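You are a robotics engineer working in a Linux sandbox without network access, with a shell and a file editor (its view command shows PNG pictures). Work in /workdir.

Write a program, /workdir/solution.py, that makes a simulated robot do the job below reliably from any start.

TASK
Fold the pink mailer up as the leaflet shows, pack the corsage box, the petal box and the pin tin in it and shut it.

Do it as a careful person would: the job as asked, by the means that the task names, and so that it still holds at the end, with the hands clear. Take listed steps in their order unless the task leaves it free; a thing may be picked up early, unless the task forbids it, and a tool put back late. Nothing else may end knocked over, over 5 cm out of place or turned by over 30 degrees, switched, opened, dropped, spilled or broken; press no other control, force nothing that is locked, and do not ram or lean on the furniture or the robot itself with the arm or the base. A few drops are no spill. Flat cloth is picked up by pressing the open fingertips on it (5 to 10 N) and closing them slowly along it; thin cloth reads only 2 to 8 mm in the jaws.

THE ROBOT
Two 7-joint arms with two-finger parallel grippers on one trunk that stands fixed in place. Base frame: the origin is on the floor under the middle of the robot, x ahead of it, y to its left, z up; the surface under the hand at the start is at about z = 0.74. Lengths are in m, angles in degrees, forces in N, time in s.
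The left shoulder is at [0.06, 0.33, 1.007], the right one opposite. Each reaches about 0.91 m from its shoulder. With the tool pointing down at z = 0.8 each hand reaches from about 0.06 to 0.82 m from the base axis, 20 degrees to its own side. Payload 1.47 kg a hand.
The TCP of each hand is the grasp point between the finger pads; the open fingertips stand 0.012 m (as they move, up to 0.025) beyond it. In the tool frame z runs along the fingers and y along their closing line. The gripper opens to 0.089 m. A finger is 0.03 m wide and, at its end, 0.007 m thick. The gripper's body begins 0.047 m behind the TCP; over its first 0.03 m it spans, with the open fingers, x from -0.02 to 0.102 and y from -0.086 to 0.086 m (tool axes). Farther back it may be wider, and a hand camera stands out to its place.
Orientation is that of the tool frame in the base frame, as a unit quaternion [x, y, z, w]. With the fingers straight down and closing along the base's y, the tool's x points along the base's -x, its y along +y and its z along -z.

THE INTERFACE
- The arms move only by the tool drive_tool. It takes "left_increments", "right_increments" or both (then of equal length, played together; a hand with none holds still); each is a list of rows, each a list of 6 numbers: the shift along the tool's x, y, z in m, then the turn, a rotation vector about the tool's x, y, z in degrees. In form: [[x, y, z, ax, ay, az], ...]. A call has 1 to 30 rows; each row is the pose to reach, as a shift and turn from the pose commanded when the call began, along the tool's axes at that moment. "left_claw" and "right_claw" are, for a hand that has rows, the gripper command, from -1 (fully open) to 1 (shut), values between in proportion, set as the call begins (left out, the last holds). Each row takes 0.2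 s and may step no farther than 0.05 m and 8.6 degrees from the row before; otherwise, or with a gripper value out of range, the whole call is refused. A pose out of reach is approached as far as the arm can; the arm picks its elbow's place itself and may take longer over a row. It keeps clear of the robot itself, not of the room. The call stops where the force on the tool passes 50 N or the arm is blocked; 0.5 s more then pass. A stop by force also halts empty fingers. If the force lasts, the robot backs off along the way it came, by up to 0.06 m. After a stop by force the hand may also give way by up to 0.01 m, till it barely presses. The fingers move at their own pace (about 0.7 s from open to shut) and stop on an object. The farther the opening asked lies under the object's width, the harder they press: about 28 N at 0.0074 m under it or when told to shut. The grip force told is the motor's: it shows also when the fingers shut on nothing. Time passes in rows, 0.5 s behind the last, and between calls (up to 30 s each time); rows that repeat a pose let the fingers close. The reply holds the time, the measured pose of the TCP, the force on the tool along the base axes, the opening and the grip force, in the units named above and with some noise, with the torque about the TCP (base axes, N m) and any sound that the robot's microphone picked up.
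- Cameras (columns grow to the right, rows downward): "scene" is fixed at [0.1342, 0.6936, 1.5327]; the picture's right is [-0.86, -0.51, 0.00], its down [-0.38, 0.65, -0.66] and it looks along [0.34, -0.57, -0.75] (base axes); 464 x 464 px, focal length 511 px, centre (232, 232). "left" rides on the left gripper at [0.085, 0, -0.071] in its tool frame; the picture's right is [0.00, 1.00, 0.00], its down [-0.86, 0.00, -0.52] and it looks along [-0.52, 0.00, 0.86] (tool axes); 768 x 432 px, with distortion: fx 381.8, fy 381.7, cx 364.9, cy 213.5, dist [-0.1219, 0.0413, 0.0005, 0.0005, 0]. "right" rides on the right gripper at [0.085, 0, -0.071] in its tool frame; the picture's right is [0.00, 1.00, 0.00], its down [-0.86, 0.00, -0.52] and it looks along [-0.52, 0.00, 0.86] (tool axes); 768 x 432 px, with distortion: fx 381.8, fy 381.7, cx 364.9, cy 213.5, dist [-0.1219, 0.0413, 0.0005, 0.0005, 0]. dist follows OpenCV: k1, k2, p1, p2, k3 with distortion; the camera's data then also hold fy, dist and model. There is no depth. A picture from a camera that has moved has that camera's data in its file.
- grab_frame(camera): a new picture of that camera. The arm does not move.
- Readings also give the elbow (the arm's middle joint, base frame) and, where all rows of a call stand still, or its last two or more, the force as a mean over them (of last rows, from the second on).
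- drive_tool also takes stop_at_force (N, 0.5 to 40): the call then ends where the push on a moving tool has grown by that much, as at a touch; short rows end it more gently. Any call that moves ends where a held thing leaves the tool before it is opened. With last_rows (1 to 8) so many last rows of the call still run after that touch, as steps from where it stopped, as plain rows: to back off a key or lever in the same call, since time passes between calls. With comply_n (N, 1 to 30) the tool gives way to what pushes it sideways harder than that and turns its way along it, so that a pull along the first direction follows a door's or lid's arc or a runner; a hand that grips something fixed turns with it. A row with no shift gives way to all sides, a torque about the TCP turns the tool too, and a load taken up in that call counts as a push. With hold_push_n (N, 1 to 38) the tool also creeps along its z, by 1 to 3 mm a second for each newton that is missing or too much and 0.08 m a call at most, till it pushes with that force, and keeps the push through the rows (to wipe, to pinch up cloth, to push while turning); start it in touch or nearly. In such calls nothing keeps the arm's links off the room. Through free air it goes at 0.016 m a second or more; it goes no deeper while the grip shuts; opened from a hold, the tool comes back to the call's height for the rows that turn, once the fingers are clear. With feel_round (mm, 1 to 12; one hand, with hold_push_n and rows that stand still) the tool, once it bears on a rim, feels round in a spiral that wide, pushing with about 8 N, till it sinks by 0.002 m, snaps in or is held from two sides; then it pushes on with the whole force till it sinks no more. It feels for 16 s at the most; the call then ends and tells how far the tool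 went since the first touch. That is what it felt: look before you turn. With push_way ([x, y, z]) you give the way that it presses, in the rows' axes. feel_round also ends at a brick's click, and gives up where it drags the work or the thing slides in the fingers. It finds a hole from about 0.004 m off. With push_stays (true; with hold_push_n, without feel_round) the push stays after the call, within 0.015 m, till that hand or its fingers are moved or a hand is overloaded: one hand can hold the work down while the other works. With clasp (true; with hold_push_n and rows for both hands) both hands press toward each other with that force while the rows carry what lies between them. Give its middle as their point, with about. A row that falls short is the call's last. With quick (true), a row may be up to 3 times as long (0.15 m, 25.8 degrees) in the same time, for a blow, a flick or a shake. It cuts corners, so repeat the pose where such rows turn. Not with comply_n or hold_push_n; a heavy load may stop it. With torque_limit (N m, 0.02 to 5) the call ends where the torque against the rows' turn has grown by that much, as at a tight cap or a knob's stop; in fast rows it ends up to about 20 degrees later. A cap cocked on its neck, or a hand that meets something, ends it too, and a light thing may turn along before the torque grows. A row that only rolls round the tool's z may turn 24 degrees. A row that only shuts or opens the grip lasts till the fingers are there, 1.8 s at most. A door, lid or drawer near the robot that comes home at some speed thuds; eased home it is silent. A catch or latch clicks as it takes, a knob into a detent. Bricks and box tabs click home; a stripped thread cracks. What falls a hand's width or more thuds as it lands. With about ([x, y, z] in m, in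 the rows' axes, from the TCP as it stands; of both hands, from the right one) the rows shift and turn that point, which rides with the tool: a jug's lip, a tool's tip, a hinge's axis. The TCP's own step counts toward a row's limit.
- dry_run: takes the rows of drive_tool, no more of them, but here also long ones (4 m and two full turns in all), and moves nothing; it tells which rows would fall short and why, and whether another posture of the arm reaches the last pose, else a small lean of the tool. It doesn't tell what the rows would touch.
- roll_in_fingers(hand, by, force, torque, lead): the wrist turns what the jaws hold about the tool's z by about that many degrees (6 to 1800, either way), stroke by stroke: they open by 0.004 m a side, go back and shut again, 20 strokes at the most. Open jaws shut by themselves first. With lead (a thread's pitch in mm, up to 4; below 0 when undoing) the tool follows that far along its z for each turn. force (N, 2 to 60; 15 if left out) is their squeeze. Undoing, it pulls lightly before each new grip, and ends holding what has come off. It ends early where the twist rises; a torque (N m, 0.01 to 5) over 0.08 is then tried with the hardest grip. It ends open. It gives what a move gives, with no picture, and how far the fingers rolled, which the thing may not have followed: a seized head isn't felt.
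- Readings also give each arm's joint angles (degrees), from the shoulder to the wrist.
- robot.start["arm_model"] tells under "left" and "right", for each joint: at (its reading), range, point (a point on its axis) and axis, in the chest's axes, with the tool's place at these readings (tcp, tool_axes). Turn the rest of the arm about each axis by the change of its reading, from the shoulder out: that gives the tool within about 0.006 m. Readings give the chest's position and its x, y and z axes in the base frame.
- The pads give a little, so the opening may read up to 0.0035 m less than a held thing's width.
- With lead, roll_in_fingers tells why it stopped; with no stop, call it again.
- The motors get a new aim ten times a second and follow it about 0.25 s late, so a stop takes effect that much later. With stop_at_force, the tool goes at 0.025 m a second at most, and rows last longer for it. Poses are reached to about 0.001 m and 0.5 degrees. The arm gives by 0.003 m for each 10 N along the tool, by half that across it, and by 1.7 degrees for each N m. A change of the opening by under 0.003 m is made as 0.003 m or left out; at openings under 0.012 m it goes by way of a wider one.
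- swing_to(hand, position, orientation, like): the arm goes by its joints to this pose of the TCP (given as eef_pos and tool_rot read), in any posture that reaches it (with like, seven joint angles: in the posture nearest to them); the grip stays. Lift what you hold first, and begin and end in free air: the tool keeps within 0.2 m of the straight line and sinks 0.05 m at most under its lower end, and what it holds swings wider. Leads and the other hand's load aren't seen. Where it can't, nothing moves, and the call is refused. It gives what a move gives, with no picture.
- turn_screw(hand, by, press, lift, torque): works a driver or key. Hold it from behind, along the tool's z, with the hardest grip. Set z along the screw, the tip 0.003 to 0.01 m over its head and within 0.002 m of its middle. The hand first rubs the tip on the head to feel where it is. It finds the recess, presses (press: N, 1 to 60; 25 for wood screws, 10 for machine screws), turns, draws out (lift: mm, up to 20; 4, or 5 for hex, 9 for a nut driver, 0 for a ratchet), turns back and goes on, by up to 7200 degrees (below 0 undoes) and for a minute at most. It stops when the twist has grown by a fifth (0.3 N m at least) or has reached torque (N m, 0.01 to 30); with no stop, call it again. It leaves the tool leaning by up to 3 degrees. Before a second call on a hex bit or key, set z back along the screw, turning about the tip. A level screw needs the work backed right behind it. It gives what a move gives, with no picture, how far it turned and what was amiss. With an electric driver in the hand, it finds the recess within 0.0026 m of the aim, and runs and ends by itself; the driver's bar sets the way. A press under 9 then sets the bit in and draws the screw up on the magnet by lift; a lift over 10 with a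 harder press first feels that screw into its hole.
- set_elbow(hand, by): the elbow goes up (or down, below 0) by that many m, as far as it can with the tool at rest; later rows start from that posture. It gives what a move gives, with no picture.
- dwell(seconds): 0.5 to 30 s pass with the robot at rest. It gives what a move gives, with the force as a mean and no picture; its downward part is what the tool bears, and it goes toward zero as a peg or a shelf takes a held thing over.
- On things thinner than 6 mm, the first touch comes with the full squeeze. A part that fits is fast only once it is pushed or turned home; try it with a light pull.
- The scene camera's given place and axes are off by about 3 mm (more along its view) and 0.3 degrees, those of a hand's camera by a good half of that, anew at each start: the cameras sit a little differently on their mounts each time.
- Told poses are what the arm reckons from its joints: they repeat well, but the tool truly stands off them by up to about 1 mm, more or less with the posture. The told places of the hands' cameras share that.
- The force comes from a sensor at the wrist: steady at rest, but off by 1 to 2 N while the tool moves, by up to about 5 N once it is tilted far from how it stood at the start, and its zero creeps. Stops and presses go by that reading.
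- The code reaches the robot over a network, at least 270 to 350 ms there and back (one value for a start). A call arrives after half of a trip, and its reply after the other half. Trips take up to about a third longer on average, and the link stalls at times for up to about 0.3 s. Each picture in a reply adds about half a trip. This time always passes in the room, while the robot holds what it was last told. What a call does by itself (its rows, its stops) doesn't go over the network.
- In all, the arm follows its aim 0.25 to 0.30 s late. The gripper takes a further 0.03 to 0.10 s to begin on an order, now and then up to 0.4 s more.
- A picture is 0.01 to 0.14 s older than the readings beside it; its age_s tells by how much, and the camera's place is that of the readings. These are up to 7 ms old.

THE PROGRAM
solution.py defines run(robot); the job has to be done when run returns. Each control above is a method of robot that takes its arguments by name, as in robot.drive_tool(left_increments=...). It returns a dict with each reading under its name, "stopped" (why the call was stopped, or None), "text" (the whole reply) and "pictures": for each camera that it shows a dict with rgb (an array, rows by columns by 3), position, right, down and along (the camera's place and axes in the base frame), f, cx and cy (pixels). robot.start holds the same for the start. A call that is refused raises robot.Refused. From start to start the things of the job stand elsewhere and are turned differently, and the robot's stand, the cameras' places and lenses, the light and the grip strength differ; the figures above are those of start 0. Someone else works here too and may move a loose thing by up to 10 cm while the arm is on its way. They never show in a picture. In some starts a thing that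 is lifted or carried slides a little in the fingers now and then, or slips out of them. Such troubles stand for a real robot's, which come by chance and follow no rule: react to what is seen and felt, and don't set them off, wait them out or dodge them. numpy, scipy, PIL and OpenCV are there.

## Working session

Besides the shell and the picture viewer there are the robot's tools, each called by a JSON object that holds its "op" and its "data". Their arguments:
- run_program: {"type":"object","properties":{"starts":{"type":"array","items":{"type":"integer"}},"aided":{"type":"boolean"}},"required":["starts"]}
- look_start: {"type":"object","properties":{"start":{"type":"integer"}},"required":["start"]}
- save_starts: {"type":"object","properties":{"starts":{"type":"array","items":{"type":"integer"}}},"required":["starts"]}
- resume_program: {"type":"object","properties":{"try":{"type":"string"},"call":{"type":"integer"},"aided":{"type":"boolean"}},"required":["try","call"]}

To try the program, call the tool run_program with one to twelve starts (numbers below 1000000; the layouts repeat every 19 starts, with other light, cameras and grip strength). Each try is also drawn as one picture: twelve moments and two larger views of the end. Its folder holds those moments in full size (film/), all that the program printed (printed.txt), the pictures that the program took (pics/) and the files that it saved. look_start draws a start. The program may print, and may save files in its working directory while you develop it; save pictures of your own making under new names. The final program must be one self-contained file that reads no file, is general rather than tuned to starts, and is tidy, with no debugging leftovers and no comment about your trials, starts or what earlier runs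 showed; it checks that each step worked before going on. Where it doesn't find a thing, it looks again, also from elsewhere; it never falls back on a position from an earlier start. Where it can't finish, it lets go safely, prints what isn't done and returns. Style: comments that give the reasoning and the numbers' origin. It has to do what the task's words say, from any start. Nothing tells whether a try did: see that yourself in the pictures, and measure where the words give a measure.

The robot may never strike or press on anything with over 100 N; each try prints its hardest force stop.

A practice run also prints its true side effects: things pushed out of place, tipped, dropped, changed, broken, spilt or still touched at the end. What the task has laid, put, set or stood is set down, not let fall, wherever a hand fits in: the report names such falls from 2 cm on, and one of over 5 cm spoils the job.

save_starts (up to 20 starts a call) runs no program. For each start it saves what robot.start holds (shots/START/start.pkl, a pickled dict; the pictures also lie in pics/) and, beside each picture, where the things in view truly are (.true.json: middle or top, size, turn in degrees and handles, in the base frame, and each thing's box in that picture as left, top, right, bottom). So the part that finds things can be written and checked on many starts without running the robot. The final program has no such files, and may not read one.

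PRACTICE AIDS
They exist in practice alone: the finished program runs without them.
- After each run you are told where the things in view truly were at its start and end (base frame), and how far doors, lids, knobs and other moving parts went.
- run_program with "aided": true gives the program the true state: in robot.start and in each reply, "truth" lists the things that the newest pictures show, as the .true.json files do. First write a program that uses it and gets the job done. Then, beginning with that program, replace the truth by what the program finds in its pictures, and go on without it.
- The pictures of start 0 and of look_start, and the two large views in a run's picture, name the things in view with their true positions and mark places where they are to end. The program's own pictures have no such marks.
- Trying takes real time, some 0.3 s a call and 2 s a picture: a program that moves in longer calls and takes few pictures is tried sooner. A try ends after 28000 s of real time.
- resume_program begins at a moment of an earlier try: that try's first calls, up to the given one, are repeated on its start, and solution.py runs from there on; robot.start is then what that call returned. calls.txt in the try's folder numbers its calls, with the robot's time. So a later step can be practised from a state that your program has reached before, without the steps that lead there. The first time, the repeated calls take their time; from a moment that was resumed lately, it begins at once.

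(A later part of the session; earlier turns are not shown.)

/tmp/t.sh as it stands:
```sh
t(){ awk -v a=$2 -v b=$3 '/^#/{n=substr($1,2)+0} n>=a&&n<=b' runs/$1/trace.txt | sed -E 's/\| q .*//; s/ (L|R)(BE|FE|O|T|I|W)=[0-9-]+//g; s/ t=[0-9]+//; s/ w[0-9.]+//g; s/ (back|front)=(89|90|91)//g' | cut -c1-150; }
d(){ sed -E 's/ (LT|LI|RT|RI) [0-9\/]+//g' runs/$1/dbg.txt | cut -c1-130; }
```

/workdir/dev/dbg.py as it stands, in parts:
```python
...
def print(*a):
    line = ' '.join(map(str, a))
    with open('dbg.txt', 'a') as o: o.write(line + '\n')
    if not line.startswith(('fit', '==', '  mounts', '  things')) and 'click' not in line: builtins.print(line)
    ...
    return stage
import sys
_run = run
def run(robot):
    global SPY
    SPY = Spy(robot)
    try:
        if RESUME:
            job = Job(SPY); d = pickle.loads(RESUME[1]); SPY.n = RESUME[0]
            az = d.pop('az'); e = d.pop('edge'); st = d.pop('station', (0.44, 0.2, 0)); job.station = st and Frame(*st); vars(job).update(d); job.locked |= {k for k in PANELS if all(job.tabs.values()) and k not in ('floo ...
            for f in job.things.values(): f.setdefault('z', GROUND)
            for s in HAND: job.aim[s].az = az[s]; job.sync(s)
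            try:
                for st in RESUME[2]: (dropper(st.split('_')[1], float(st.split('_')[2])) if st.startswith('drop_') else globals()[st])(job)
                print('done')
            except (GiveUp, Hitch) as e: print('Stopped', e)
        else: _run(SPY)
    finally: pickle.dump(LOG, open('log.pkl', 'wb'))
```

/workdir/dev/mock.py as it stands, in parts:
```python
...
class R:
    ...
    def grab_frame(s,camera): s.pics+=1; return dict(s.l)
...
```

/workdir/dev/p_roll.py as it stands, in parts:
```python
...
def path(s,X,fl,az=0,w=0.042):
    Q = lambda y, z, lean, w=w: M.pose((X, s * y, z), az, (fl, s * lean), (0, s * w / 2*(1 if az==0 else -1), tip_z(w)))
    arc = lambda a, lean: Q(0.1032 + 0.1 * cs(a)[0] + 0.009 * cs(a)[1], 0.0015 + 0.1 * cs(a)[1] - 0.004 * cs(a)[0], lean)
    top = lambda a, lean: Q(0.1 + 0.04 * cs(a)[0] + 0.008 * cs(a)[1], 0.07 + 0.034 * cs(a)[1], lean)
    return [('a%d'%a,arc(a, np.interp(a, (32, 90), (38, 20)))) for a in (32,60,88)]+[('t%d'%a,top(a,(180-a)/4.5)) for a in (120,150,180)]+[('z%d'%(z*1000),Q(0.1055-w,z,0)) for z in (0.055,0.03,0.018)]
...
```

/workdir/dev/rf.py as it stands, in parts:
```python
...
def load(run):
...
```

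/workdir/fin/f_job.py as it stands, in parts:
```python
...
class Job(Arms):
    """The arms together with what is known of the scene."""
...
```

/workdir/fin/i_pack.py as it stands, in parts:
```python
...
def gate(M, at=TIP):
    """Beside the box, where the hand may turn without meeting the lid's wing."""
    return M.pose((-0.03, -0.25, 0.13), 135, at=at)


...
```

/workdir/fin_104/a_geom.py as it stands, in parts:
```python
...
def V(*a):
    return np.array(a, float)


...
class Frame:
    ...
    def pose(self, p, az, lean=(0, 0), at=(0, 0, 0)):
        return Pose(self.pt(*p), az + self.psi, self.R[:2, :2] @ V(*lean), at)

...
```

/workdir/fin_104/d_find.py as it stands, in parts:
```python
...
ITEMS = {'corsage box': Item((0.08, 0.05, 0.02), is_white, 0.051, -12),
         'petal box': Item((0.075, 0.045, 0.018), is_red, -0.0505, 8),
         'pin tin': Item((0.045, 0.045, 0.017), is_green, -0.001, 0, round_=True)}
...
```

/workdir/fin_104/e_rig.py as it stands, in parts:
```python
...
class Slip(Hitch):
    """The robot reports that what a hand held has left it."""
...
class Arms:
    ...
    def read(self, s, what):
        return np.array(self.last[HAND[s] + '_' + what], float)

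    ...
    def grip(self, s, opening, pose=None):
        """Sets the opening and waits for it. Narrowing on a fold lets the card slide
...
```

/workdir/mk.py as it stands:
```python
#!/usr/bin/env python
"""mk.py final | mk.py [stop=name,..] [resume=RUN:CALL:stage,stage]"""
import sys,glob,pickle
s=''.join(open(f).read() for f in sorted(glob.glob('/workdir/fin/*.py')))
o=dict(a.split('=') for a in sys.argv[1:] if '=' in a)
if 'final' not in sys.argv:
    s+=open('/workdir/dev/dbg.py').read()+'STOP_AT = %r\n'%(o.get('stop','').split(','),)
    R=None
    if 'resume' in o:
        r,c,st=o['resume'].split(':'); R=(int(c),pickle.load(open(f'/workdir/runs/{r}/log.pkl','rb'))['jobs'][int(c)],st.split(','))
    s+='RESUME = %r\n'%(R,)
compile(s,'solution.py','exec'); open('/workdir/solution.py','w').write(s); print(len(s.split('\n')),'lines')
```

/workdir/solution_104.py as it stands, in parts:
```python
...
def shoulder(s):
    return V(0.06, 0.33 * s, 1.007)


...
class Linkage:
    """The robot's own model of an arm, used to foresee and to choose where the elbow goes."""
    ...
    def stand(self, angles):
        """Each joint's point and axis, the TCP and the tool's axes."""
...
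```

```bash
cd /workdir; sed -n 55,67p runs/104_start150/calls.txt | tr '\n' ';'; cat > solution.py <<'E'
def run(robot):
    s = robot.start
    print({k: v for k, v in s.items() if k.startswith(('left', 'right'))}, [l for l in s['text'].split('\n') if not l.startswith(('left_','right_','time','chest','truth'))])
    for c in ('scene', 'left', 'right'): robot.grab_frame(camera=c)
E
```

```text
55 109.9 s grab_frame;56 110.5 s grab_frame;57 114.0 s swing_to;58 117.7 s drive_tool;59 119.2 s drive_tool;60 121.3 s drive_tool;61 128.3 s drive_tool;62 130.5 s drive_tool;63 134.0 s drive_tool;64 135.2 s drive_tool;65 139.3 s drive_tool;66 139.7 s grab_frame;67 140.3 s grab_frame;
```

{"op": "resume_program", "data": {"try": "104_start150", "call": 58}}

```text
start 150: the program ran to its end; ended at 120 s after 3 calls; force stops 0; side effects: none; picture: runs/105_start150/film.png
truly, at the start (base frame, m): pink mailer middle [0.394, -0.008, 0.741], turned -124.0 degrees; corsage box middle [0.385, -0.398, 0.756], turned 121.0 degrees; pink mailer inside top [0.398, -0.01, 0.743], turned -124.0 degrees; petal box middle [0.458, -0.355, 0.755], turned 121.0 degrees; pin tin middle [0.531, -0.311, 0.754], turned 121.0 degrees; pink mailer back wall middle [0.472, -0.06, 0.741], turned to -0.0 degrees (shut 90.0, open 0.0); pink mailer left back ear middle [0.541, 0.047, 0.741], turned to 0.0 degrees (shut 90.0, open 0.0); pink mailer lid middle [0.548, -0.11, 0.741], turned to 0.0 degrees (shut 90.0, open 0.0); pink mailer left outer wall middle [0.469, 0.104, 0.741], turned to 0.0 degrees (shut 90.0, open 0.0); pink mailer right back ear middle [0.4, -0.165, 0.741], turned to 0.0 degrees (shut 90.0, open 0.0); pink mailer left lid wing middle [0.613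, -0.014, 0.741], turned to 0.0 degrees (shut 90.0, open 0.0); pink mailer front wall middle [0.317, 0.043, 0.741], turned to 0.0 degrees (shut 90.0, open 0.0); pink mailer right outer wall middle [0.32, -0.121, 0.741], turned to 0.0 degrees (shut 90.0, open 0.0); pink mailer left wall top middle [0.488, 0.133, 0.741], turned to 0.0 degrees (shut 90.0, open 0.0); pink mailer right lid wing middle [0.485, -0.207, 0.741], turned to 0.0 degrees (shut 90.0, open 0.0); pink mailer left front ear middle [0.388, 0.149, 0.741], turned to -0.0 degrees (shut 90.0, open 0.0)
truly, at the end (base frame, m): pink mailer middle [0.397, 0.198, 0.742], turned -89.0 degrees; corsage box middle [0.385, -0.398, 0.756], turned 121.0 degrees; pink mailer inside top [0.401, 0.198, 0.743], turned -89.0 degrees; petal box middle [0.458, -0.355, 0.755], turned 121.0 degrees; pin tin middle [0.531, -0.311, 0.754], turned 121.0 degrees; pink mailer front wall middle [0.314, 0.197, 0.765], turned to 47.9 degrees (shut 90.0, open 0.0); pink mailer back wall middle [0.49, 0.2, 0.741], turned to 0.0 degrees (shut 90.0, open 0.0); pink mailer right front ear middle [0.317, 0.069, 0.764], turned to 0.1 degrees (shut 90.0, open 0.0); pink mailer left back ear middle [0.486, 0.327, 0.742], turned to 0.1 degrees (shut 90.0, open 0.0); pink mailer left outer wall middle [0.395, 0.333, 0.742], turned to 0.0 degrees (shut 90.0, open 0.0); pink mailer lid middle [0.581, 0.201, 0.742], turned to 0.2 degrees (shut 90.0, open 0.0); pink mailer right back ear middle [0.491, 0.072, 0.742], turned to 0.2 degrees (shut 90.0, open 0.0); pink mailer right outer wall middle [0.399, 0.063, 0.741], turned to -0.0 degrees (shut 90.0, open 0.0); pink mailer left front ear middle [0.313, 0.324, 0.764], turned to 0.2 degrees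 (shut 90.0, open 0.0); pink mailer left lid wing middle [0.58, 0.317, 0.742], turned to 0.2 degrees (shut 90.0, open 0.0); pink mailer right wall top middle [0.4, 0.028, 0.742], turned to 0.5 degrees (shut 90.0, open 0.0)
truly, parts that move: pink mailer back wall turns from 90 (shut) to 0 (open) degrees: -0 at the start, -0 to 3.2 on the way, 0 at the end; pink mailer left back ear turns from 90 (shut) to 0 (open) degrees: 0 at the start, 0 to 0.1 on the way, 0.1 at the end; pink mailer lid turns from 90 (shut) to 0 (open) degrees: 0 at the start, 0 to 0.2 on the way, 0.2 at the end; pink mailer left outer wall turns from 90 (shut) to 0 (open) degrees: 0 at the start, 0 to 0.1 on the way, 0 at the end; pink mailer right back ear turns from 90 (shut) to 0 (open) degrees: 0 at the start, 0 to 0.2 on the way, 0.2 at the end; pink mailer left lid wing turns from 90 (shut) to 0 (open) degrees: 0 at the start, 0 to 0.2 on the way, 0.2 at the end; pink mailer front wall turns from 90 (shut) to 0 (open) degrees: 0 at the start, 0 to 88.3 on the way, 47.9 at the end; pink mailer right outer wall turns from 90 (shut) to 0 (open) degrees: 0 at the start, 0 to 0.3 on the way, -0 at the end
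{'left_eef_pos': [0.4456, 0.2057, 0.7737], 'left_tool_rot': [0.691, -0.68, 0.004, 0.245], 'left_force': [-0.2, -0.3, -0.2], 'left_torque': [0.02, -0.04, 0.0], 'left_opening': 0.0, 'left_finger_force': 22.3, 'left_joint angles': [8.6, 19.8, -1.3, 126.9, 28.5, 54.7, -102.8], 'left_elbow': [0.2071, 0.3089, 1.265], 'right_eef_pos': [0.2719, 0.1719, 0.7778], 'right_tool_rot': [0.665, 0.677, 0.277, 0.149], 'right_force': [0.1, 0.0, 0.3], 'right_torque': [-0.02, 0.04, 0.0], 'right_opening': 0.0, 'right_finger_force': 22.6, 'right_joint angles': [-51.1, -43.1, 125.6, 128.7, -2.4, 8.7, -1.2], 'right_elbow': [-0.046, -0.1299, 1.1999], "left joints allow a turn about the tool's z of": [80.0, -290.0], "right joints allow a turn about the tool's z of": [20.0, -220.0]} ["left joints allow a turn about the tool's z of: [80.0, -290.0]", "right joints allow a turn about the tool's z of: [20.0, -220.0]"]
```

```bash
cd /workdir; cp solution_104.py solution.py; ls runs/105_start150/pics | tail -8; grep -B1 -A4 "crease_front" runs/100_start139/trace.txt | head -4 | cut -c1-220
```

```text
076_scene.json
076_scene.png
077_left.json
077_left.png
078_right.json
078_right.png
#49 t=99 swing:822 | l [0, 244, 209] F[4, 2, 1] w0.0 | r [-122, -100, 170] F[0, 0, 0] w40.0 | front=48 | q [-25, 18, -26, 108, 38, 104, -150] [-36, -38, 98, 123, 39, 38, -50] ey-178 SWING_TO
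#50 t=103 crease_front:1219 | l [48, -33, 34] F[3, 1, -1] w0.0 | r [-125, -64, 41] F[0, 0, 0] w0.0 | front=48 | q [7, 23, -3, 122, 28, 57, -104] [-54, -46, 127, 124, 9, 10, -13] ey-115
#51 t=105 crease_front:1221 | l [48, -33, 29] F[0, 1, 7] w0.0 | r [-125, -64, 41] F[0, 0, 0] w0.0 | front=47 | q [9, 23, -5, 122, 29, 57, -105] [-54, -46, 127, 124, 9, 10, -13] ey-115
#52 t=107 crease_front:1223 | l [48, -33, 28] F[-1, 4, 16] w0.0 | r [-125, -64, 42] F[0, 0, 0] w0.0 | front=47 | q [9, 23, -5, 122, 28, 57, -105] [-54, -46, 127, 124, 9, 10, -13] ey-115
```

```bash
cd /workdir; cat > solution.py <<'E'
def run(robot):
    s = robot.start
    print({k: v for k, v in s.items() if k.startswith(('left_', 'right_'))}, [l for l in s['text'].split('\n') if not l.startswith(('left','right','time','chest','truth'))])
    for c in ('scene', 'left', 'right'): robot.grab_frame(camera=c)
E
```

```text
(no output)
```

{"op": "resume_program", "data": {"try": "104_start150", "call": 61}}

```text
start 150: the program ran to its end; ended at 130 s after 3 calls; force stops 1, the hardest at 50 N; side effects: mailer is still touched; mailer front is still touched; picture: runs/106_start150/film.png
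truly, at the start (base frame, m): pink mailer middle [0.394, -0.008, 0.741], turned -124.0 degrees; corsage box middle [0.385, -0.398, 0.756], turned 121.0 degrees; pink mailer inside top [0.398, -0.01, 0.743], turned -124.0 degrees; petal box middle [0.458, -0.355, 0.755], turned 121.0 degrees; pin tin middle [0.531, -0.311, 0.754], turned 121.0 degrees; pink mailer back wall middle [0.472, -0.06, 0.741], turned to -0.0 degrees (shut 90.0, open 0.0); pink mailer left back ear middle [0.541, 0.047, 0.741], turned to 0.0 degrees (shut 90.0, open 0.0); pink mailer lid middle [0.548, -0.11, 0.741], turned to 0.0 degrees (shut 90.0, open 0.0); pink mailer left outer wall middle [0.469, 0.104, 0.741], turned to 0.0 degrees (shut 90.0, open 0.0); pink mailer right back ear middle [0.4, -0.165, 0.741], turned to 0.0 degrees (shut 90.0, open 0.0); pink mailer left lid wing middle [0.613, -0.014, 0.741], turned to 0.0 degrees (shut 90.0, open 0.0); pink mailer front wall middle [0.317, 0.043, 0.741], turned to 0.0 degrees (shut 90.0, open 0.0); pink mailer right outer wall middle [0.32, -0.121, 0.741], turned to 0.0 degrees (shut 90.0, open 0.0); pink mailer left wall top middle [0.488, 0.133, 0.741], turned to 0.0 degrees (shut 90.0, open 0.0); pink mailer right lid wing middle [0.485, -0.207, 0.741], turned to 0.0 degrees (shut 90.0, open 0.0); pink mailer left front ear middle [0.388, 0.149, 0.741], turned to -0.0 degrees (shut 90.0, open 0.0)
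truly, at the end (base frame, m): pink mailer middle [0.404, 0.198, 0.741], turned -88.0 degrees; corsage box middle [0.385, -0.398, 0.756], turned 121.0 degrees; pink mailer inside top [0.408, 0.198, 0.743], turned -88.0 degrees; petal box middle [0.458, -0.355, 0.755], turned 121.0 degrees; pin tin middle [0.531, -0.311, 0.754], turned 121.0 degrees; pink mailer front wall middle [0.364, 0.196, 0.764], turned to 134.9 degrees (shut 90.0, open 0.0); pink mailer back wall middle [0.497, 0.2, 0.742], turned to 0.0 degrees (shut 90.0, open 0.0); pink mailer right front ear middle [0.367, 0.069, 0.763], turned to -1.3 degrees (shut 90.0, open 0.0); pink mailer left back ear middle [0.491, 0.328, 0.742], turned to 0.1 degrees (shut 90.0, open 0.0); pink mailer right outer wall middle [0.408, 0.063, 0.742], turned to 0.2 degrees (shut 90.0, open 0.0); pink mailer left outer wall middle [0.399, 0.332, 0.742], turned to 0.1 degrees (shut 90.0, open 0.0); pink mailer lid middle [0.588, 0.203, 0.742], turned to -0.1 degrees (shut 90.0, open 0.0); pink mailer right back ear middle [0.499, 0.073, 0.742], turned to 0.3 degrees (shut 90.0, open 0.0); pink mailer left front ear middle [0.359, 0.324, 0.763], turned to -1.3 degrees (shut 90.0, open 0.0); pink mailer left lid wing middle [0.585, 0.319, 0.742], turned to 0.2 degrees (shut 90.0, open 0.0); pink mailer right lid wing middle [0.593, 0.088, 0.742], turned to 0.2 degrees (shut 90.0, open 0.0)
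truly, parts that move: pink mailer back wall turns from 90 (shut) to 0 (open) degrees: -0 at the start, -0 to -0 on the way, 0 at the end; pink mailer left back ear turns from 90 (shut) to 0 (open) degrees: 0 at the start, 0 to 0.1 on the way, 0.1 at the end; pink mailer lid turns from 90 (shut) to 0 (open) degrees: 0 at the start, -0.1 to 0.2 on the way, -0.1 at the end; pink mailer left outer wall turns from 90 (shut) to 0 (open) degrees: 0 at the start, 0 to 0.1 on the way, 0.1 at the end; pink mailer right back ear turns from 90 (shut) to 0 (open) degrees: 0 at the start, 0 to 0.3 on the way, 0.3 at the end; pink mailer left lid wing turns from 90 (shut) to 0 (open) degrees: 0 at the start, 0 to 0.2 on the way, 0.2 at the end; pink mailer front wall turns from 90 (shut) to 0 (open) degrees: 0 at the start, 0 to 134.9 on the way, 134.9 at the end; pink mailer right outer wall turns from 90 (shut) to 0 (open) degrees: 0 at the start, 0 to 0.2 on the way, 0.2 at the end
{'left_eef_pos': [0.4478, 0.2062, 0.771], 'left_tool_rot': [0.693, -0.679, 0.002, 0.241], 'left_force': [-0.5, 0.8, 1.2], 'left_torque': [-0.03, 0.01, 0.01], 'left_opening': 0.0, 'left_finger_force': 22.3, 'left_joint angles': [8.7, 20.3, -1.2, 126.6, 28.3, 54.1, -102.4], 'left_elbow': [0.2091, 0.3079, 1.264], 'right_eef_pos': [0.3629, 0.1752, 0.7991], 'right_tool_rot': [0.689, 0.696, 0.191, 0.062], 'right_force': [-1.9, 0.2, 3.0], 'right_torque': [-0.05, -0.01, -0.01], 'right_opening': 0.0, 'right_finger_force': 22.6, 'right_joint angles': [-89.0, -30.9, 149.8, 118.6, 1.8, 15.7, -25.4], 'right_elbow': [0.083, -0.1399, 1.2349]} ['stops so far: 1, the hardest at 50 N', 'stopped in row 30 (left hand): the force on the tool passed its limit at 50 N (the readings are from after the stop); the commanded pose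 is now the measured one']
```

```bash
cd /workdir; cp solution_104.py solution.py; python - <<'E'
from PIL import Image; import glob
f=sorted(glob.glob('runs/106_start150/pics/*.png'))[-3:]
im=Image.new('RGB',(1232,864)); im.paste(Image.open(f[0]),(0,0)); im.paste(Image.open(f[1]),(464,0)); im.paste(Image.open(f[2]),(464,432)); im.save('/tmp/a.png')
E
for r in 100_start139 100_start147; do grep -A1 "crease_front" runs/$r/trace.txt | sed -n 3,9p | cut -c1-220; done
```

```text
#52 t=107 crease_front:1223 | l [48, -33, 28] F[-1, 4, 16] w0.0 | r [-125, -64, 42] F[0, 0, 0] w0.0 | front=47 | q [9, 23, -5, 122, 28, 57, -105] [-54, -46, 127, 124, 9, 10, -13] ey-115
#53 t=114 crease_front:1224 | l [48, -33, 28] F[1, 3, 16] w0.0 | r [-36, -64, 55] F[-7, -3, 8] w0.0 | front=142 LFE=-13 RFE=-13 | q [9, 23, -5, 122, 29, 57, -105] [-90, -36, 149, 111, 12, 19, -36] ey-120
#54 t=115 crease_front:1224 | l [48, -33, 28] F[1, 3, 16] w0.0 | r [-34, -64, 52] F[-8, -5, 12] w0.0 | front=145 LFE=-23 RFE=-23 | q [9, 23, -5, 122, 29, 57, -105] [-91, -37, 150, 111, 12, 19, -36] ey-118
#55 t=116 crease_front:1226 | l [48, -33, 28] F[2, 3, 16] w0.0 | r [-32, -63, 50] F[-10, -6, 15] w0.0 | front=149 LFE=-35 RFE=-35 | q [9, 24, -5, 122, 29, 57, -105] [-91, -38, 150, 110, 13, 19, -36] ey-116
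#56 t=117 crease_front:1226 | l [48, -33, 28] F[2, 3, 16] w0.0 | r [-30, -64, 46] F[-6, -3, 11] w0.0 | front=156 LFE=-59 RFE=-59 | q [9, 23, -5, 122, 29, 57, -105] [-91, -38, 150, 110, 13, 18, -36] ey-114
#57 t=118 crease_front:1226 | l [48, -33, 28] F[2, 3, 16] w0.0 | r [-29, -64, 43] F[-6, -4, 11] w0.0 | front=159 LFE=-71 RFE=-71 | q [9, 23, -5, 122, 29, 57, -105] [-92, -38, 150, 110, 13, 18, -36] ey-113
#58 t=119 crease_front:1226 | l [47, -34, 28] F[2, 3, 16] w0.0 | r [-30, -63, 42] F[-7, -5, 14] w0.0 | front=160 LFE=-74 RFE=-74 | q [9, 23, -5, 122, 29, 57, -105] [-92, -38, 150, 110, 13, 18, -36] ey-113
#51 t=103 crease_front:1223 | l [49, -2, 29] F[-6, 4, 18] w0.0 | r [-125, -35, 40] F[0, 0, 0] w0.0 | front=47 | q [4, 28, 3, 115, 24, 58, -100] [-55, -49, 126, 124, 27, 8, -30] ey-107
#52 t=110 crease_front:1224 | l [49, -2, 29] F[-3, 3, 18] w0.0 | r [-36, -32, 54] F[-9, -4, 9] w0.0 | front=143 RFE=-16 LFE=-16 | q [3, 28, 3, 115, 25, 57, -100] [-88, -39, 143, 110, 26, 20, -49] ey-110
#53 t=111 crease_front:1224 | l [49, -2, 29] F[-2, 2, 18] w0.0 | r [-34, -32, 52] F[-9, -5, 12] w0.0 | front=147 RFE=-27 LFE=-27 | q [3, 28, 3, 115, 25, 57, -100] [-88, -40, 143, 110, 27, 20, -49] ey-109
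#54 t=112 crease_front:1226 | l [49, -2, 29] F[-2, 3, 18] w0.0 | r [-32, -32, 49] F[-10, -6, 16] w0.0 | front=150 RFE=-39 LFE=-39 | q [3, 28, 3, 115, 25, 57, -100] [-88, -40, 144, 110, 27, 20, -49] ey-107
#55 t=113 crease_front:1226 | l [49, -2, 29] F[-2, 2, 17] w0.0 | r [-29, -32, 44] F[-6, -2, 11] w0.0 | front=158 RFE=-68 LFE=-68 | q [3, 28, 3, 115, 25, 57, -100] [-89, -41, 144, 109, 28, 19, -50] ey-105
#56 t=114 crease_front:1226 | l [49, -2, 29] F[-2, 2, 18] w0.0 | r [-29, -32, 43] F[-6, -3, 13] w0.0 | front=160 RFE=-73 LFE=-73 | q [3, 28, 3, 115, 25, 57, -100] [-89, -41, 145, 109, 28, 19, -50] ey-105
#57 t=115 crease_front:1226 | l [49, -2, 29] F[-2, 2, 17] w0.0 | r [-28, -32, 42] F[-8, -4, 16] w0.0 | front=160 RFE=-75 LFE=-75 | q [3, 28, 3, 115, 25, 57, -100] [-89, -41, 145, 109, 28, 19, -50] ey-104
```

View /tmp/a.png

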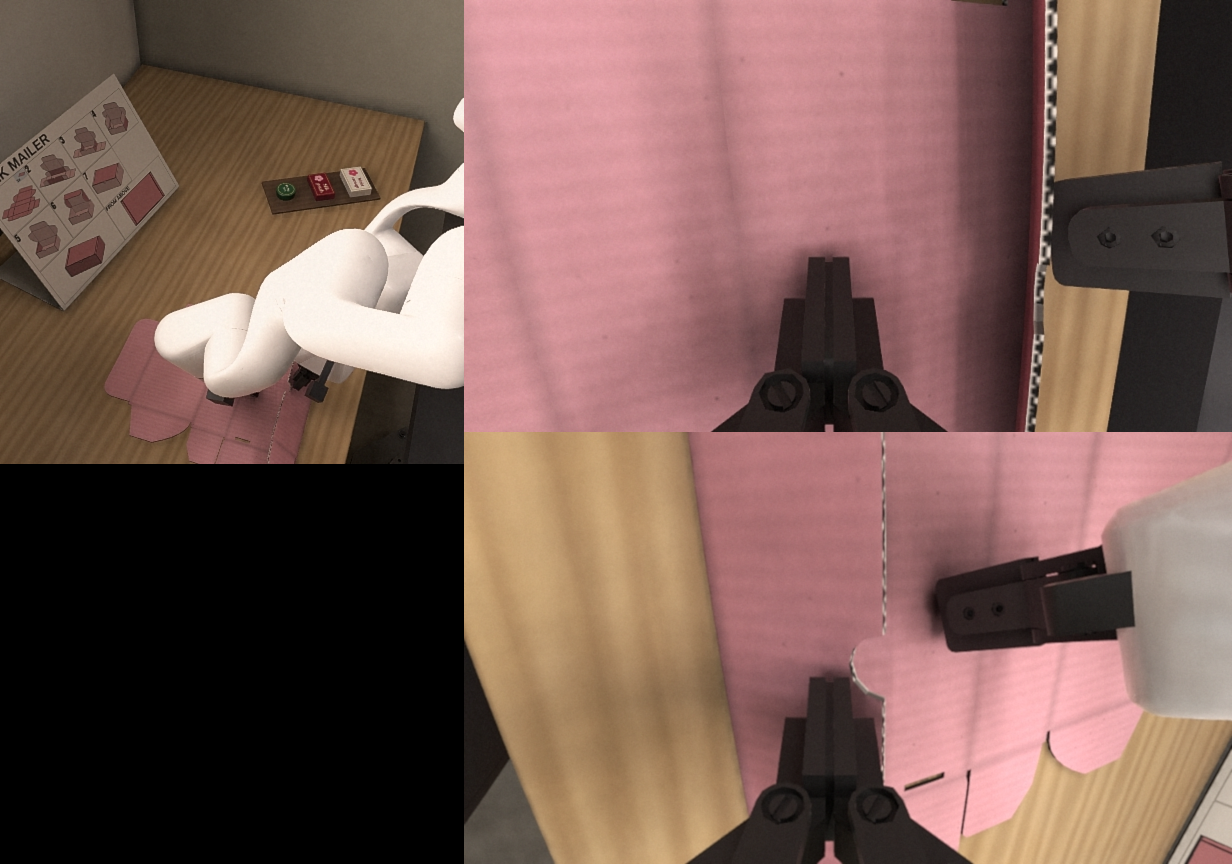

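```bash
cd /workdir; python - <<'E'
s=open('dev/dbg.py').read()
s=s.replace("import sys\n_run = run", '''def putter(key, x, y, az):
    name = next(n for n in ITEMS if n.startswith(key))
    def stage(job):
        _go = Job.go
        def go(self, s, *poses, **k):
            f = sys._getframe(1)
            if f.f_code.co_name == 'pack' and f.f_locals['name'] == name and 'D' in f.f_locals and len(poses) == 2 and abs(poses[1].p[2] - f.f_locals['D'].p[2] - 0.016) < 1e-6:
                Job.go = _go
                at = self.aim[-1].at; M = self.box
                _go(self, -1, M.pose((-0.03, -0.27, 0.13), az, at=at), M.pose((x / 1000, -0.27, 0.045), az, at=at), M.pose((x / 1000, y / 1000, 0.045), az, at=at)); self.grip(-1, ITEMS[name].width + 0.01)
                _go(self, -1, M.pose((x / 1000, -0.27, 0.05), az, at=at), M.pose((-0.03, -0.27, 0.13), az, at=at), gate(M))
                print('== DROPPED', name)
                raise Slip('dropped for the test')
            return _go(self, s, *poses, **k)
        Job.go = go
    return stage
import sys
_run = run''')
s=s.replace("if st.startswith('drop_') else globals()[st])","if st.startswith('drop_') else putter(st.split('_')[1], *map(float, st.split('_')[2:])) if st.startswith('put_') else globals()[st])")
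open('dev/dbg.py','w').write(s)
E
grep "== pack" runs/100_start139/dbg.txt;  python mk.py resume=100_start147:266:put_pin_80_-165_-90,pack_things,close_box
```

```text
== pack('corsage box',) #232 t=463
== pack('petal box',) #248 t=496
== pack('pin tin',) #264 t=530
2043 lines
```

{"op": "resume_program", "data": {"try": "100_start147", "call": 266, "aided": true}}

```text
start 147: the program ran to its end; ended at 938 s after 232 calls; force stops 0; side effects: order pins was dropped, not set down; pin tin was let fall 11 cm into its place; picture: runs/107_start147/film.png
truly, at the start (base frame, m): pink mailer middle [0.524, 0.228, 0.741], turned -78.0 degrees; corsage box middle [0.531, -0.099, 0.756], turned -46.0 degrees; pink mailer inside top [0.528, 0.229, 0.743], turned -78.0 degrees; petal box middle [0.47, -0.159, 0.755], turned -46.0 degrees; pin tin middle [0.409, -0.218, 0.754], turned -46.0 degrees; pink mailer front wall middle [0.434, 0.208, 0.741], turned to 0.0 degrees (shut 90.0, open 0.0); order board middle [0.47, -0.159, 0.743], turned -46.0 degrees; pink mailer right front ear middle [0.462, 0.084, 0.741], turned to -0.0 degrees (shut 90.0, open 0.0); pink mailer left front ear middle [0.407, 0.333, 0.741], turned to -0.0 degrees (shut 90.0, open 0.0); pink mailer right outer wall middle [0.553, 0.096, 0.741], turned to 0.0 degrees (shut 90.0, open 0.0); pink mailer right wall top middle [0.56, 0.062, 0.741], turned to 0.0 degrees (shut 90.0, open 0.0); pink mailer left outer wall middle [0.495, 0.36, 0.741], turned to 0.0 degrees (shut 90.0, open 0.0); pink mailer back wall middle [0.615, 0.248, 0.741], turned to -0.0 degrees (shut 90.0, open 0.0); pink mailer right inner wall middle [0.568, 0.028, 0.741], turned to 0.0 degrees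 (shut 90.0, open 0.0); pink mailer left wall top middle [0.488, 0.394, 0.741], turned to 0.0 degrees (shut 90.0, open 0.0); pink mailer right back ear middle [0.641, 0.123, 0.741], turned to 0.0 degrees (shut 90.0, open 0.0)
truly, at the end (base frame, m): pink mailer middle [0.437, 0.212, 0.741], turned -91.0 degrees; pink mailer left wall top middle [0.439, 0.312, 0.804], turned to 92.8 degrees (shut 90.0, open 0.0); pink mailer left outer wall middle [0.439, 0.315, 0.773], turned to 89.6 degrees (shut 90.0, open 0.0); pink mailer left lid wing middle [0.44, 0.304, 0.779], turned to 89.0 degrees (shut 90.0, open 0.0); pink mailer left inner wall middle [0.439, 0.308, 0.773], turned to 86.5 degrees (shut 90.0, open 0.0); pink mailer right wall top middle [0.434, 0.111, 0.804], turned to 92.1 degrees (shut 90.0, open 0.0); pink mailer lid middle [0.437, 0.212, 0.802], turned to 91.5 degrees (shut 90.0, open 0.0); pink mailer right outer wall middle [0.434, 0.108, 0.773], turned to 89.6 degrees (shut 90.0, open 0.0); pink mailer back wall middle [0.498, 0.21, 0.773], turned to 90.7 degrees (shut 90.0, open 0.0); pink mailer tuck flap middle [0.378, 0.213, 0.772], turned to 88.1 degrees (shut 90.0, open 0.0); pink mailer front wall middle [0.375, 0.213, 0.773], turned to 89.7 degrees (shut 90.0, open 0.0); pink mailer right inner wall middle [0.434, 0.115, 0.773], turned to 87.2 degrees (shut 90.0, open 0.0); pink mailer right lid wing middle [0.435, 0.125, 0.779], turned to 103.2 degrees (shut 90.0, open 0.0); order board middle [0.47, -0.159, 0.743], turned -46.0 degrees
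truly, parts that move: pink mailer front wall turns from 90 (shut) to 0 (open) degrees: 0 at the start, 0 to 160.9 on the way, 89.7 at the end; pink mailer right front ear turns from 90 (shut) to 0 (open) degrees: -0 at the start, -77.2 to 169.9 on the way, 89.5 at the end; pink mailer left front ear turns from 90 (shut) to 0 (open) degrees: -0 at the start, -77.2 to 163 on the way, 89.5 at the end; pink mailer right outer wall turns from 90 (shut) to 0 (open) degrees: 0 at the start, -0.3 to 90.4 on the way, 89.6 at the end; pink mailer right wall top turns from 90 (shut) to 0 (open) degrees: 0 at the start, 0 to 98.9 on the way, 92.1 at the end; pink mailer left outer wall turns from 90 (shut) to 0 (open) degrees: 0 at the start, 0 to 90.4 on the way, 89.6 at the end; pink mailer back wall turns from 90 (shut) to 0 (open) degrees: -0 at the start, -0.2 to 160.8 on the way, 90.7 at the end; pink mailer right inner wall turns from 90 (shut) to 0 (open) degrees: 0 at the start, 0 to 108.2 on the way, 87.2 at the end
row 1: the arm is stretched; short by 0.021 m and 0.0 degrees); looking again
  #375 clear: left hand out of reach, approached as far as the arm can: row 2 (row 2: the arm is stretched; short by 0.013 m
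  #376 clear: left hand out of reach, approached as far as the arm can: row 2 (row 2: the arm is stretched; short by 0.016 m
  #377 clear: left hand out of reach, approached as far as the arm can: row 1 (row 1: the arm is stretched; short by 0.011 m
  #378 clear: left hand out of reach, approached as far as the arm can: row 1 (row 1: the arm is stretched; short by 0.012 m
  #379 clear: left hand out of reach, approached as far as the arm can: row 1 (row 1: the arm is stretched; short by 0.012 m
  #380 clear: left hand out of reach, approached as far as the arm can: row 1 (row 1: the arm is stretched; short by 0.012 m
  #382 clear: right hand out of reach, approached as far as the arm can: row 1 (row 1: the arm is stretched; short by 0.011 
  #383 clear: right hand out of reach, approached as far as the arm can: row 1 (row 1: the arm is stretched; short by 0.009 
  #384 clear: right hand out of reach, approached as far as the arm can: row 1 (row 1: the arm is stretched; short by 0.009 
  #385 clear: right hand out of reach, approached as far as the arm can: row 1 (row 1: the arm is stretched; short by 0.008 
  #386 clear: right hand out of reach, approached as far as the arm can: row 1 (row 1: the arm is stretched; short by 0.012 
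  #387 clear: right hand out of reach, approached as far as the arm can: row 1 (row 1: joint 3 at its end (1 is at the shoul
  #388 clear: right hand out of reach, approached as far as the arm can: row 1 (row 1: the arm is stretched; short by 0.01 m
  #389 clear: right hand out of reach, approached as far as the arm can: row 1 (row 1: joint 3 at its end (1 is at the shoul
  #390 clear: right hand out of reach, approached as far as the arm can: row 2 (row 2: joint 3 at its end (1 is at the shoul
  #391 clear: right hand out of reach, approached as far as the arm can: row 2 (row 2: the arm is stretched; short by 0.01 m
  #392 clear: right hand out of reach, approached as far as the arm can: row 1 (row 1: joint 3 at its end (1 is at the shoul
  #393 clear: right hand out of reach, approached as far as the arm can: row 1 (row 1: joint 3 at its end (1 is at the shoul
packing the pin tin: trying again
  #407 look_into_box: right hand out of reach, approached as far as the arm can: row 7 (row 7: the arm is stretched; short by 0.008 
done
```

```bash
cd /workdir; . /tmp/t.sh; d 107_start147 | cut -c1-170
```

```text
== pack('pin tin',) #266 t=0
fit #275 q=0.94 n=144 err 0.9 0.6 0.1
== DROPPED pin tin
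packing the pin tin: dropped for the test; looking again
fit #291 q=0.97 n=408 err 0.0 0.3 -0.4 lid -7/-6 LW 7/7
packing the pin tin: trying again
== pack('pin tin',) #291 t=581
== hunt('pin tin',) #292 t=585
fit #296 q=0.86 n=299 err -1.2 1.2 -0.4
fit #301 q=0.77 n=271 err 2.9 0.0 -0.1
fit #311 q=0.95 n=267 err 0.2 0.6 -0.2
fit #319 q=0.94 n=147 err 0.3 0.8 0.1
  #320 pack: right hand out of reach, approached as far as the arm can: row 9 (row 9: the arm is stretched; short by 0.01 m
  #321 pack: right hand out of reach, approached as far as the arm can: row 2 (row 2: the arm is stretched; short by 0.016 
  #322 pack: right hand out of reach, approached as far as the arm can: row 1 (row 1: the arm is stretched; short by 0.009 
  #323 pack: right hand out of reach, approached as far as the arm can: row 1 (row 1: joint 3 at its end (1 is at the shoul
  #324 pack: right hand out of reach, approached as far as the arm can: row 1 (row 1: the arm is stretched; short by 0.009 
  #325 pack: right hand out of reach, approached as far as the arm can: row 1 (row 1: the arm is stretched; short by 0.008 
packing the pin tin: out of reach, approached as far as the arm can: row 1 (row 1: the arm is stretched; short by 0.008 m and 0.0 
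  #329 clear: right hand out of reach, approached as far as the arm can: row 2 (row 2: joint 3 at its end (1 is at the shoul
  #330 clear: right hand out of reach, approached as far as the arm can: row 1 (row 1: the arm is stretched; short by 0.005 
  #331 clear: right hand out of reach, approached as far as the arm can: row 1 (row 1: the arm is stretched; short by 0.006 
  #332 clear: right hand out of reach, approached as far as the arm can: row 1 (row 1: the arm is stretched; short by 0.006 
  #333 clear: right hand out of reach, approached as far as the arm can: row 1 (row 1: the arm is stretched; short by 0.011 
  #334 clear: right hand out of reach, approached as far as the arm can: row 1 (row 1: the arm is stretched; short by 0.009 
  #335 clear: right hand out of reach, approached as far as the arm can: row 1 (row 1: the arm is stretched; short by 0.008 
  #336 clear: right hand out of reach, approached as far as the arm can: row 1 (row 1: the arm is stretched; short by 0.007 
  #337 clear: right hand out of reach, approached as far as the arm can: row 8 (row 8: the arm is stretched; short by 0.016 
  #341 swing_safely: right hand out of reach, approached as far as the arm can: row 1 (row 1: the arm is stretched; short by 0.024
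packing the pin tin: out of reach, approached as far as the arm can: row 1 (row 1: the arm is stretched; short by 0.024 m and 0.0 
  #345 clear: right hand out of reach, approached as far as the arm can: row 1 (row 1: the arm is stretched; short by 0.007 
  #346 clear: right hand out of reach, approached as far as the arm can: row 1 (row 1: the arm is stretched; short by 0.006 
  #347 clear: right hand out of reach, approached as far as the arm can: row 1 (row 1: the arm is stretched; short by 0.006 
  #348 clear: right hand out of reach, approached as far as the arm can: row 1 (row 1: the arm is stretched; short by 0.005 
  #349 clear: right hand out of reach, approached as far as the arm can: row 1 (row 1: the arm is stretched; short by 0.01 m
  #350 clear: right hand out of reach, approached as far as the arm can: row 1 (row 1: the arm is stretched; short by 0.009 
  #351 clear: right hand out of reach, approached as far as the arm can: row 1 (row 1: the arm is stretched; short by 0.008 
  #352 clear: right hand out of reach, approached as far as the arm can: row 1 (row 1: the arm is stretched; short by 0.008 
  #353 clear: right hand out of reach, approached as far as the arm can: row 6 (row 6: the arm is stretched; short by 0.01 m
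  #357 swing_safely: right hand out of reach, approached as far as the arm can: row 1 (row 1: the arm is stretched; short by 0.024
packing the pin tin: out of reach, approached as far as the arm can: row 1 (row 1: the arm is stretched; short by 0.024 m and 0.0 
  #361 clear: right hand out of reach, approached as far as the arm can: row 1 (row 1: the arm is stretched; short by 0.007 
  #362 clear: right hand out of reach, approached as far as the arm can: row 1 (row 1: the arm is stretched; short by 0.008 
  #363 clear: right hand out of reach, approached as far as the arm can: row 1 (row 1: the arm is stretched; short by 0.008 
  #364 clear: right hand out of reach, approached as far as the arm can: row 1 (row 1: the arm is stretched; short by 0.007 
  #365 clear: right hand out of reach, approached as far as the arm can: row 1 (row 1: the arm is stretched; short by 0.01 m
  #366 clear: right hand out of reach, approached as far as the arm can: row 1 (row 1: the arm is stretched; short by 0.01 m
  #367 clear: right hand out of reach, approached as far as the arm can: row 1 (row 1: the arm is stretched; short by 0.01 m
  #368 clear: right hand out of reach, approached as far as the arm can: row 1 (row 1: the arm is stretched; short by 0.009 
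  #369 clear: right hand out of reach, approached as far as the arm can: row 4 (row 4: joint 3 at its end (1 is at the shoul
  #373 swing_safely: right hand out of reach, approached as far as the arm can: row 1 (row 1: the arm is stretched; short by 0.021
packing the pin tin: out of reach, approached as far as the arm can: row 1 (row 1: the arm is stretched; short by 0.021 m and 0.0 
  #375 clear: left hand out of reach, approached as far as the arm can: row 2 (row 2: the arm is stretched; short by 0.013 m
  #376 clear: left hand out of reach, approached as far as the arm can: row 2 (row 2: the arm is stretched; short by 0.016 m
  #377 clear: left hand out of reach, approached as far as the arm can: row 1 (row 1: the arm is stretched; short by 0.011 m
  #378 clear: left hand out of reach, approached as far as the arm can: row 1 (row 1: the arm is stretched; short by 0.012 m
  #379 clear: left hand out of reach, approached as far as the arm can: row 1 (row 1: the arm is stretched; short by 0.012 m
  #380 clear: left hand out of reach, approached as far as the arm can: row 1 (row 1: the arm is stretched; short by 0.012 m
  #382 clear: right hand out of reach, approached as far as the arm can: row 1 (row 1: the arm is stretched; short by 0.011 
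  #383 clear: right hand out of reach, approached as far as the arm can: row 1 (row 1: the arm is stretched; short by 0.009 
  #384 clear: right hand out of reach, approached as far as the arm can: row 1 (row 1: the arm is stretched; short by 0.009 
  #385 clear: right hand out of reach, approached as far as the arm can: row 1 (row 1: the arm is stretched; short by 0.008 
  #386 clear: right hand out of reach, approached as far as the arm can: row 1 (row 1: the arm is stretched; short by 0.012 
  #387 clear: right hand out of reach, approached as far as the arm can: row 1 (row 1: joint 3 at its end (1 is at the shoul
  #388 clear: right hand out of reach, approached as far as the arm can: row 1 (row 1: the arm is stretched; short by 0.01 m
  #389 clear: right hand out of reach, approached as far as the arm can: row 1 (row 1: joint 3 at its end (1 is at the shoul
  #390 clear: right hand out of reach, approached as far as the arm can: row 2 (row 2: joint 3 at its end (1 is at the shoul
  #391 clear: right hand out of reach, approached as far as the arm can: row 2 (row 2: the arm is stretched; short by 0.01 m
  #392 clear: right hand out of reach, approached as far as the arm can: row 1 (row 1: joint 3 at its end (1 is at the shoul
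  #393 clear: right hand out of reach, approached as far as the arm can: row 1 (row 1: joint 3 at its end (1 is at the shoul
fit #404 q=0.97 n=401 err 0.3 0.2 -0.2 lid -11/-11 LW 7/7
packing the pin tin: trying again
== pack('pin tin',) #404 t=740
== hunt('pin tin',) #405 t=744
  #407 look_into_box: right hand out of reach, approached as far as the arm can: row 7 (row 7: the arm is stretched; short by 0.00
fit #409 q=0.87 n=314 err -0.7 1.3 -0.3
fit #414 q=0.70 n=274 err 3.9 -0.2 -0.2
fit #424 q=0.94 n=334 err 0.4 0.4 -0.1
fit #438 q=0.86 n=301 err -1.4 1.1 -0.3
  things [('cor', [5.0, 50.0], [4.0, 51.0, 13.0]), ('pet', [0.0, -50.0], [-1.0, -49.0, 12.0]), ('pin', [-8.0, -1.0], [-9.0, 0.0, 1
== fold_lid_parts #438 t=801
fit #442 q=0.95 n=299 err -0.6 0.8 -0.1
fit #475 q=0.95 n=571 err 0.6 -0.6 -0.4 flap 79/78 LW 94/88 RW 103/104
== shut_lid #475 t=875
== tuck_flap #475 t=875
fit #489 q=0.87 n=219 err 0.0 -0.0 -0.2 flap 99/103 LW 94/89
fit #498 q=0.98 n=436 err -0.3 0.4 -0.5 lid 89/92 flap 89/88 LW 94/89
done
```

```bash
cd /workdir; python - <<'E'
import pickle,sys; sys.path.insert(0,'.')
from solution_104 import *
s=pickle.load(open('shots/0/start.pkl','rb')); L=Linkage(s['arm_model']['right'],-1)
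for q in ([0,0,0,0,0,0,0],[0,0,0,10,0,70,0],[0,0,0,30,0,70,0],[0,0,0,45,0,70,0],[-90,-48,126,74,38,76,-143]):
    p,a,t,R=L.stand(V(*q)); print(q, np.round([np.linalg.norm(p[i]-p[1]) for i in (0,3,4,5,6)],3), np.round((p[5]-t)@R,3), np.round((p[6]-t)@R,3), np.round(p[1],3))
print(s['arm_model']['right']['range'])
LOG=pickle.load(open('runs/107_start147/log.pkl','rb'))
for n,name,kw,r in LOG['calls']:
    if n in (317,318,320,322,325,337,341,407,436):
        R=Rot.from_quat(r['right_tool_rot']).as_matrix(); t=V(*r['right_eef_pos'])
        print(n,t,[round(np.linalg.norm(t-w*R[:,2]-shoulder(-1)),3) for w in (0.25,0.3,0.35)],np.round(r['right_joint angles']))
E
sed -n '/^class Pose/,$p' fin/a_geom.py | grep "def "
```

```text
[0, 0, 0, 0, 0, 0, 0] [0.    0.298 0.636 0.636 0.74 ] [-0.076  0.    -0.247] [-0.    0.   -0.15] [ 0.06  -0.33   1.007]
[0, 0, 0, 10, 0, 70, 0] [0.    0.298 0.645 0.645 0.745] [-0.076  0.    -0.247] [-0.    0.   -0.15] [ 0.06  -0.33   1.007]
[0, 0, 0, 30, 0, 70, 0] [0.    0.298 0.648 0.648 0.736] [-0.076  0.    -0.247] [-0.    0.   -0.15] [ 0.06  -0.33   1.007]
[0, 0, 0, 45, 0, 70, 0] [0.    0.298 0.637 0.637 0.715] [-0.076  0.    -0.247] [-0.    0.   -0.15] [ 0.06  -0.33   1.007]
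[-90, -48, 126, 74, 38, 76, -143] [0.    0.298 0.586 0.586 0.64 ] [ 0.061 -0.046 -0.247] [-0.    0.   -0.15] [ 0.06  -0.33   1.007]
[[-175.0, 175.0], [-116.0, 118.0], [-175.0, 175.0], [-3.0, 181.0], [-175.0, 175.0], [-95.0, 178.0], [-175.0, 175.0]]
317 [0.5299 0.0564 0.7669] [np.float64(0.608), np.float64(0.611), np.float64(0.618)] [-91. -78. 101.  88.  78.  80.  63.]
318 [0.41   0.0418 0.8925] [np.float64(0.528), np.float64(0.543), np.float64(0.562)] [-65. -49.  95. 111.  52.  73. -78.]
320 [0.4327 0.2802 0.8728] [np.float64(0.723), np.float64(0.732), np.float64(0.745)] [-112.  -76.  119.   20.   58.   94.  -40.]
322 [0.4307 0.2817 0.876 ] [np.float64(0.723), np.float64(0.733), np.float64(0.746)] [-112.  -74.  125.   22.   52.   92.  -40.]
325 [0.4282 0.2801 0.89  ] [np.float64(0.723), np.float64(0.733), np.float64(0.747)] [-111.  -71.  129.   24.   47.   92.  -40.]
337 [0.4578 0.2376 0.9647] [np.float64(0.722), np.float64(0.738), np.float64(0.756)] [-118.  -62.  148.   24.   29.   96.  -41.]
341 [0.4562 0.2358 0.9761] [np.float64(0.722), np.float64(0.738), np.float64(0.757)] [-119.  -62.  149.   21.   28.   98.  -40.]
407 [0.41   0.2834 0.9122] [np.float64(0.723), np.float64(0.735), np.float64(0.75)] [-111.  -72.  120.   21.   56.   97. -127.]
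436 [0.4095 0.2015 0.9095] [np.float64(0.654), np.float64(0.668), np.float64(0.685)] [ -83.  -60.  106.   73.   56.   85. -150.]
    def __init__(self, p, az, lean=(0, 0), at=(0, 0, 0)):
    def of(tcp, R, az_near):
    def put(self, p, at):
    def about(self, at):
    def moved(self, d):
    def up(self, d):
    def back(self, d):
    def toward(self, b, s):
    def turned(self, axis, degrees, point):
    def __init__(self, x, y, psi):
    def pt(self, *p):
    def vec(self, *d):
    def local(self, p):
    def pose(self, p, az, lean=(0, 0), at=(0, 0, 0)):
    def gap(self, other):
```

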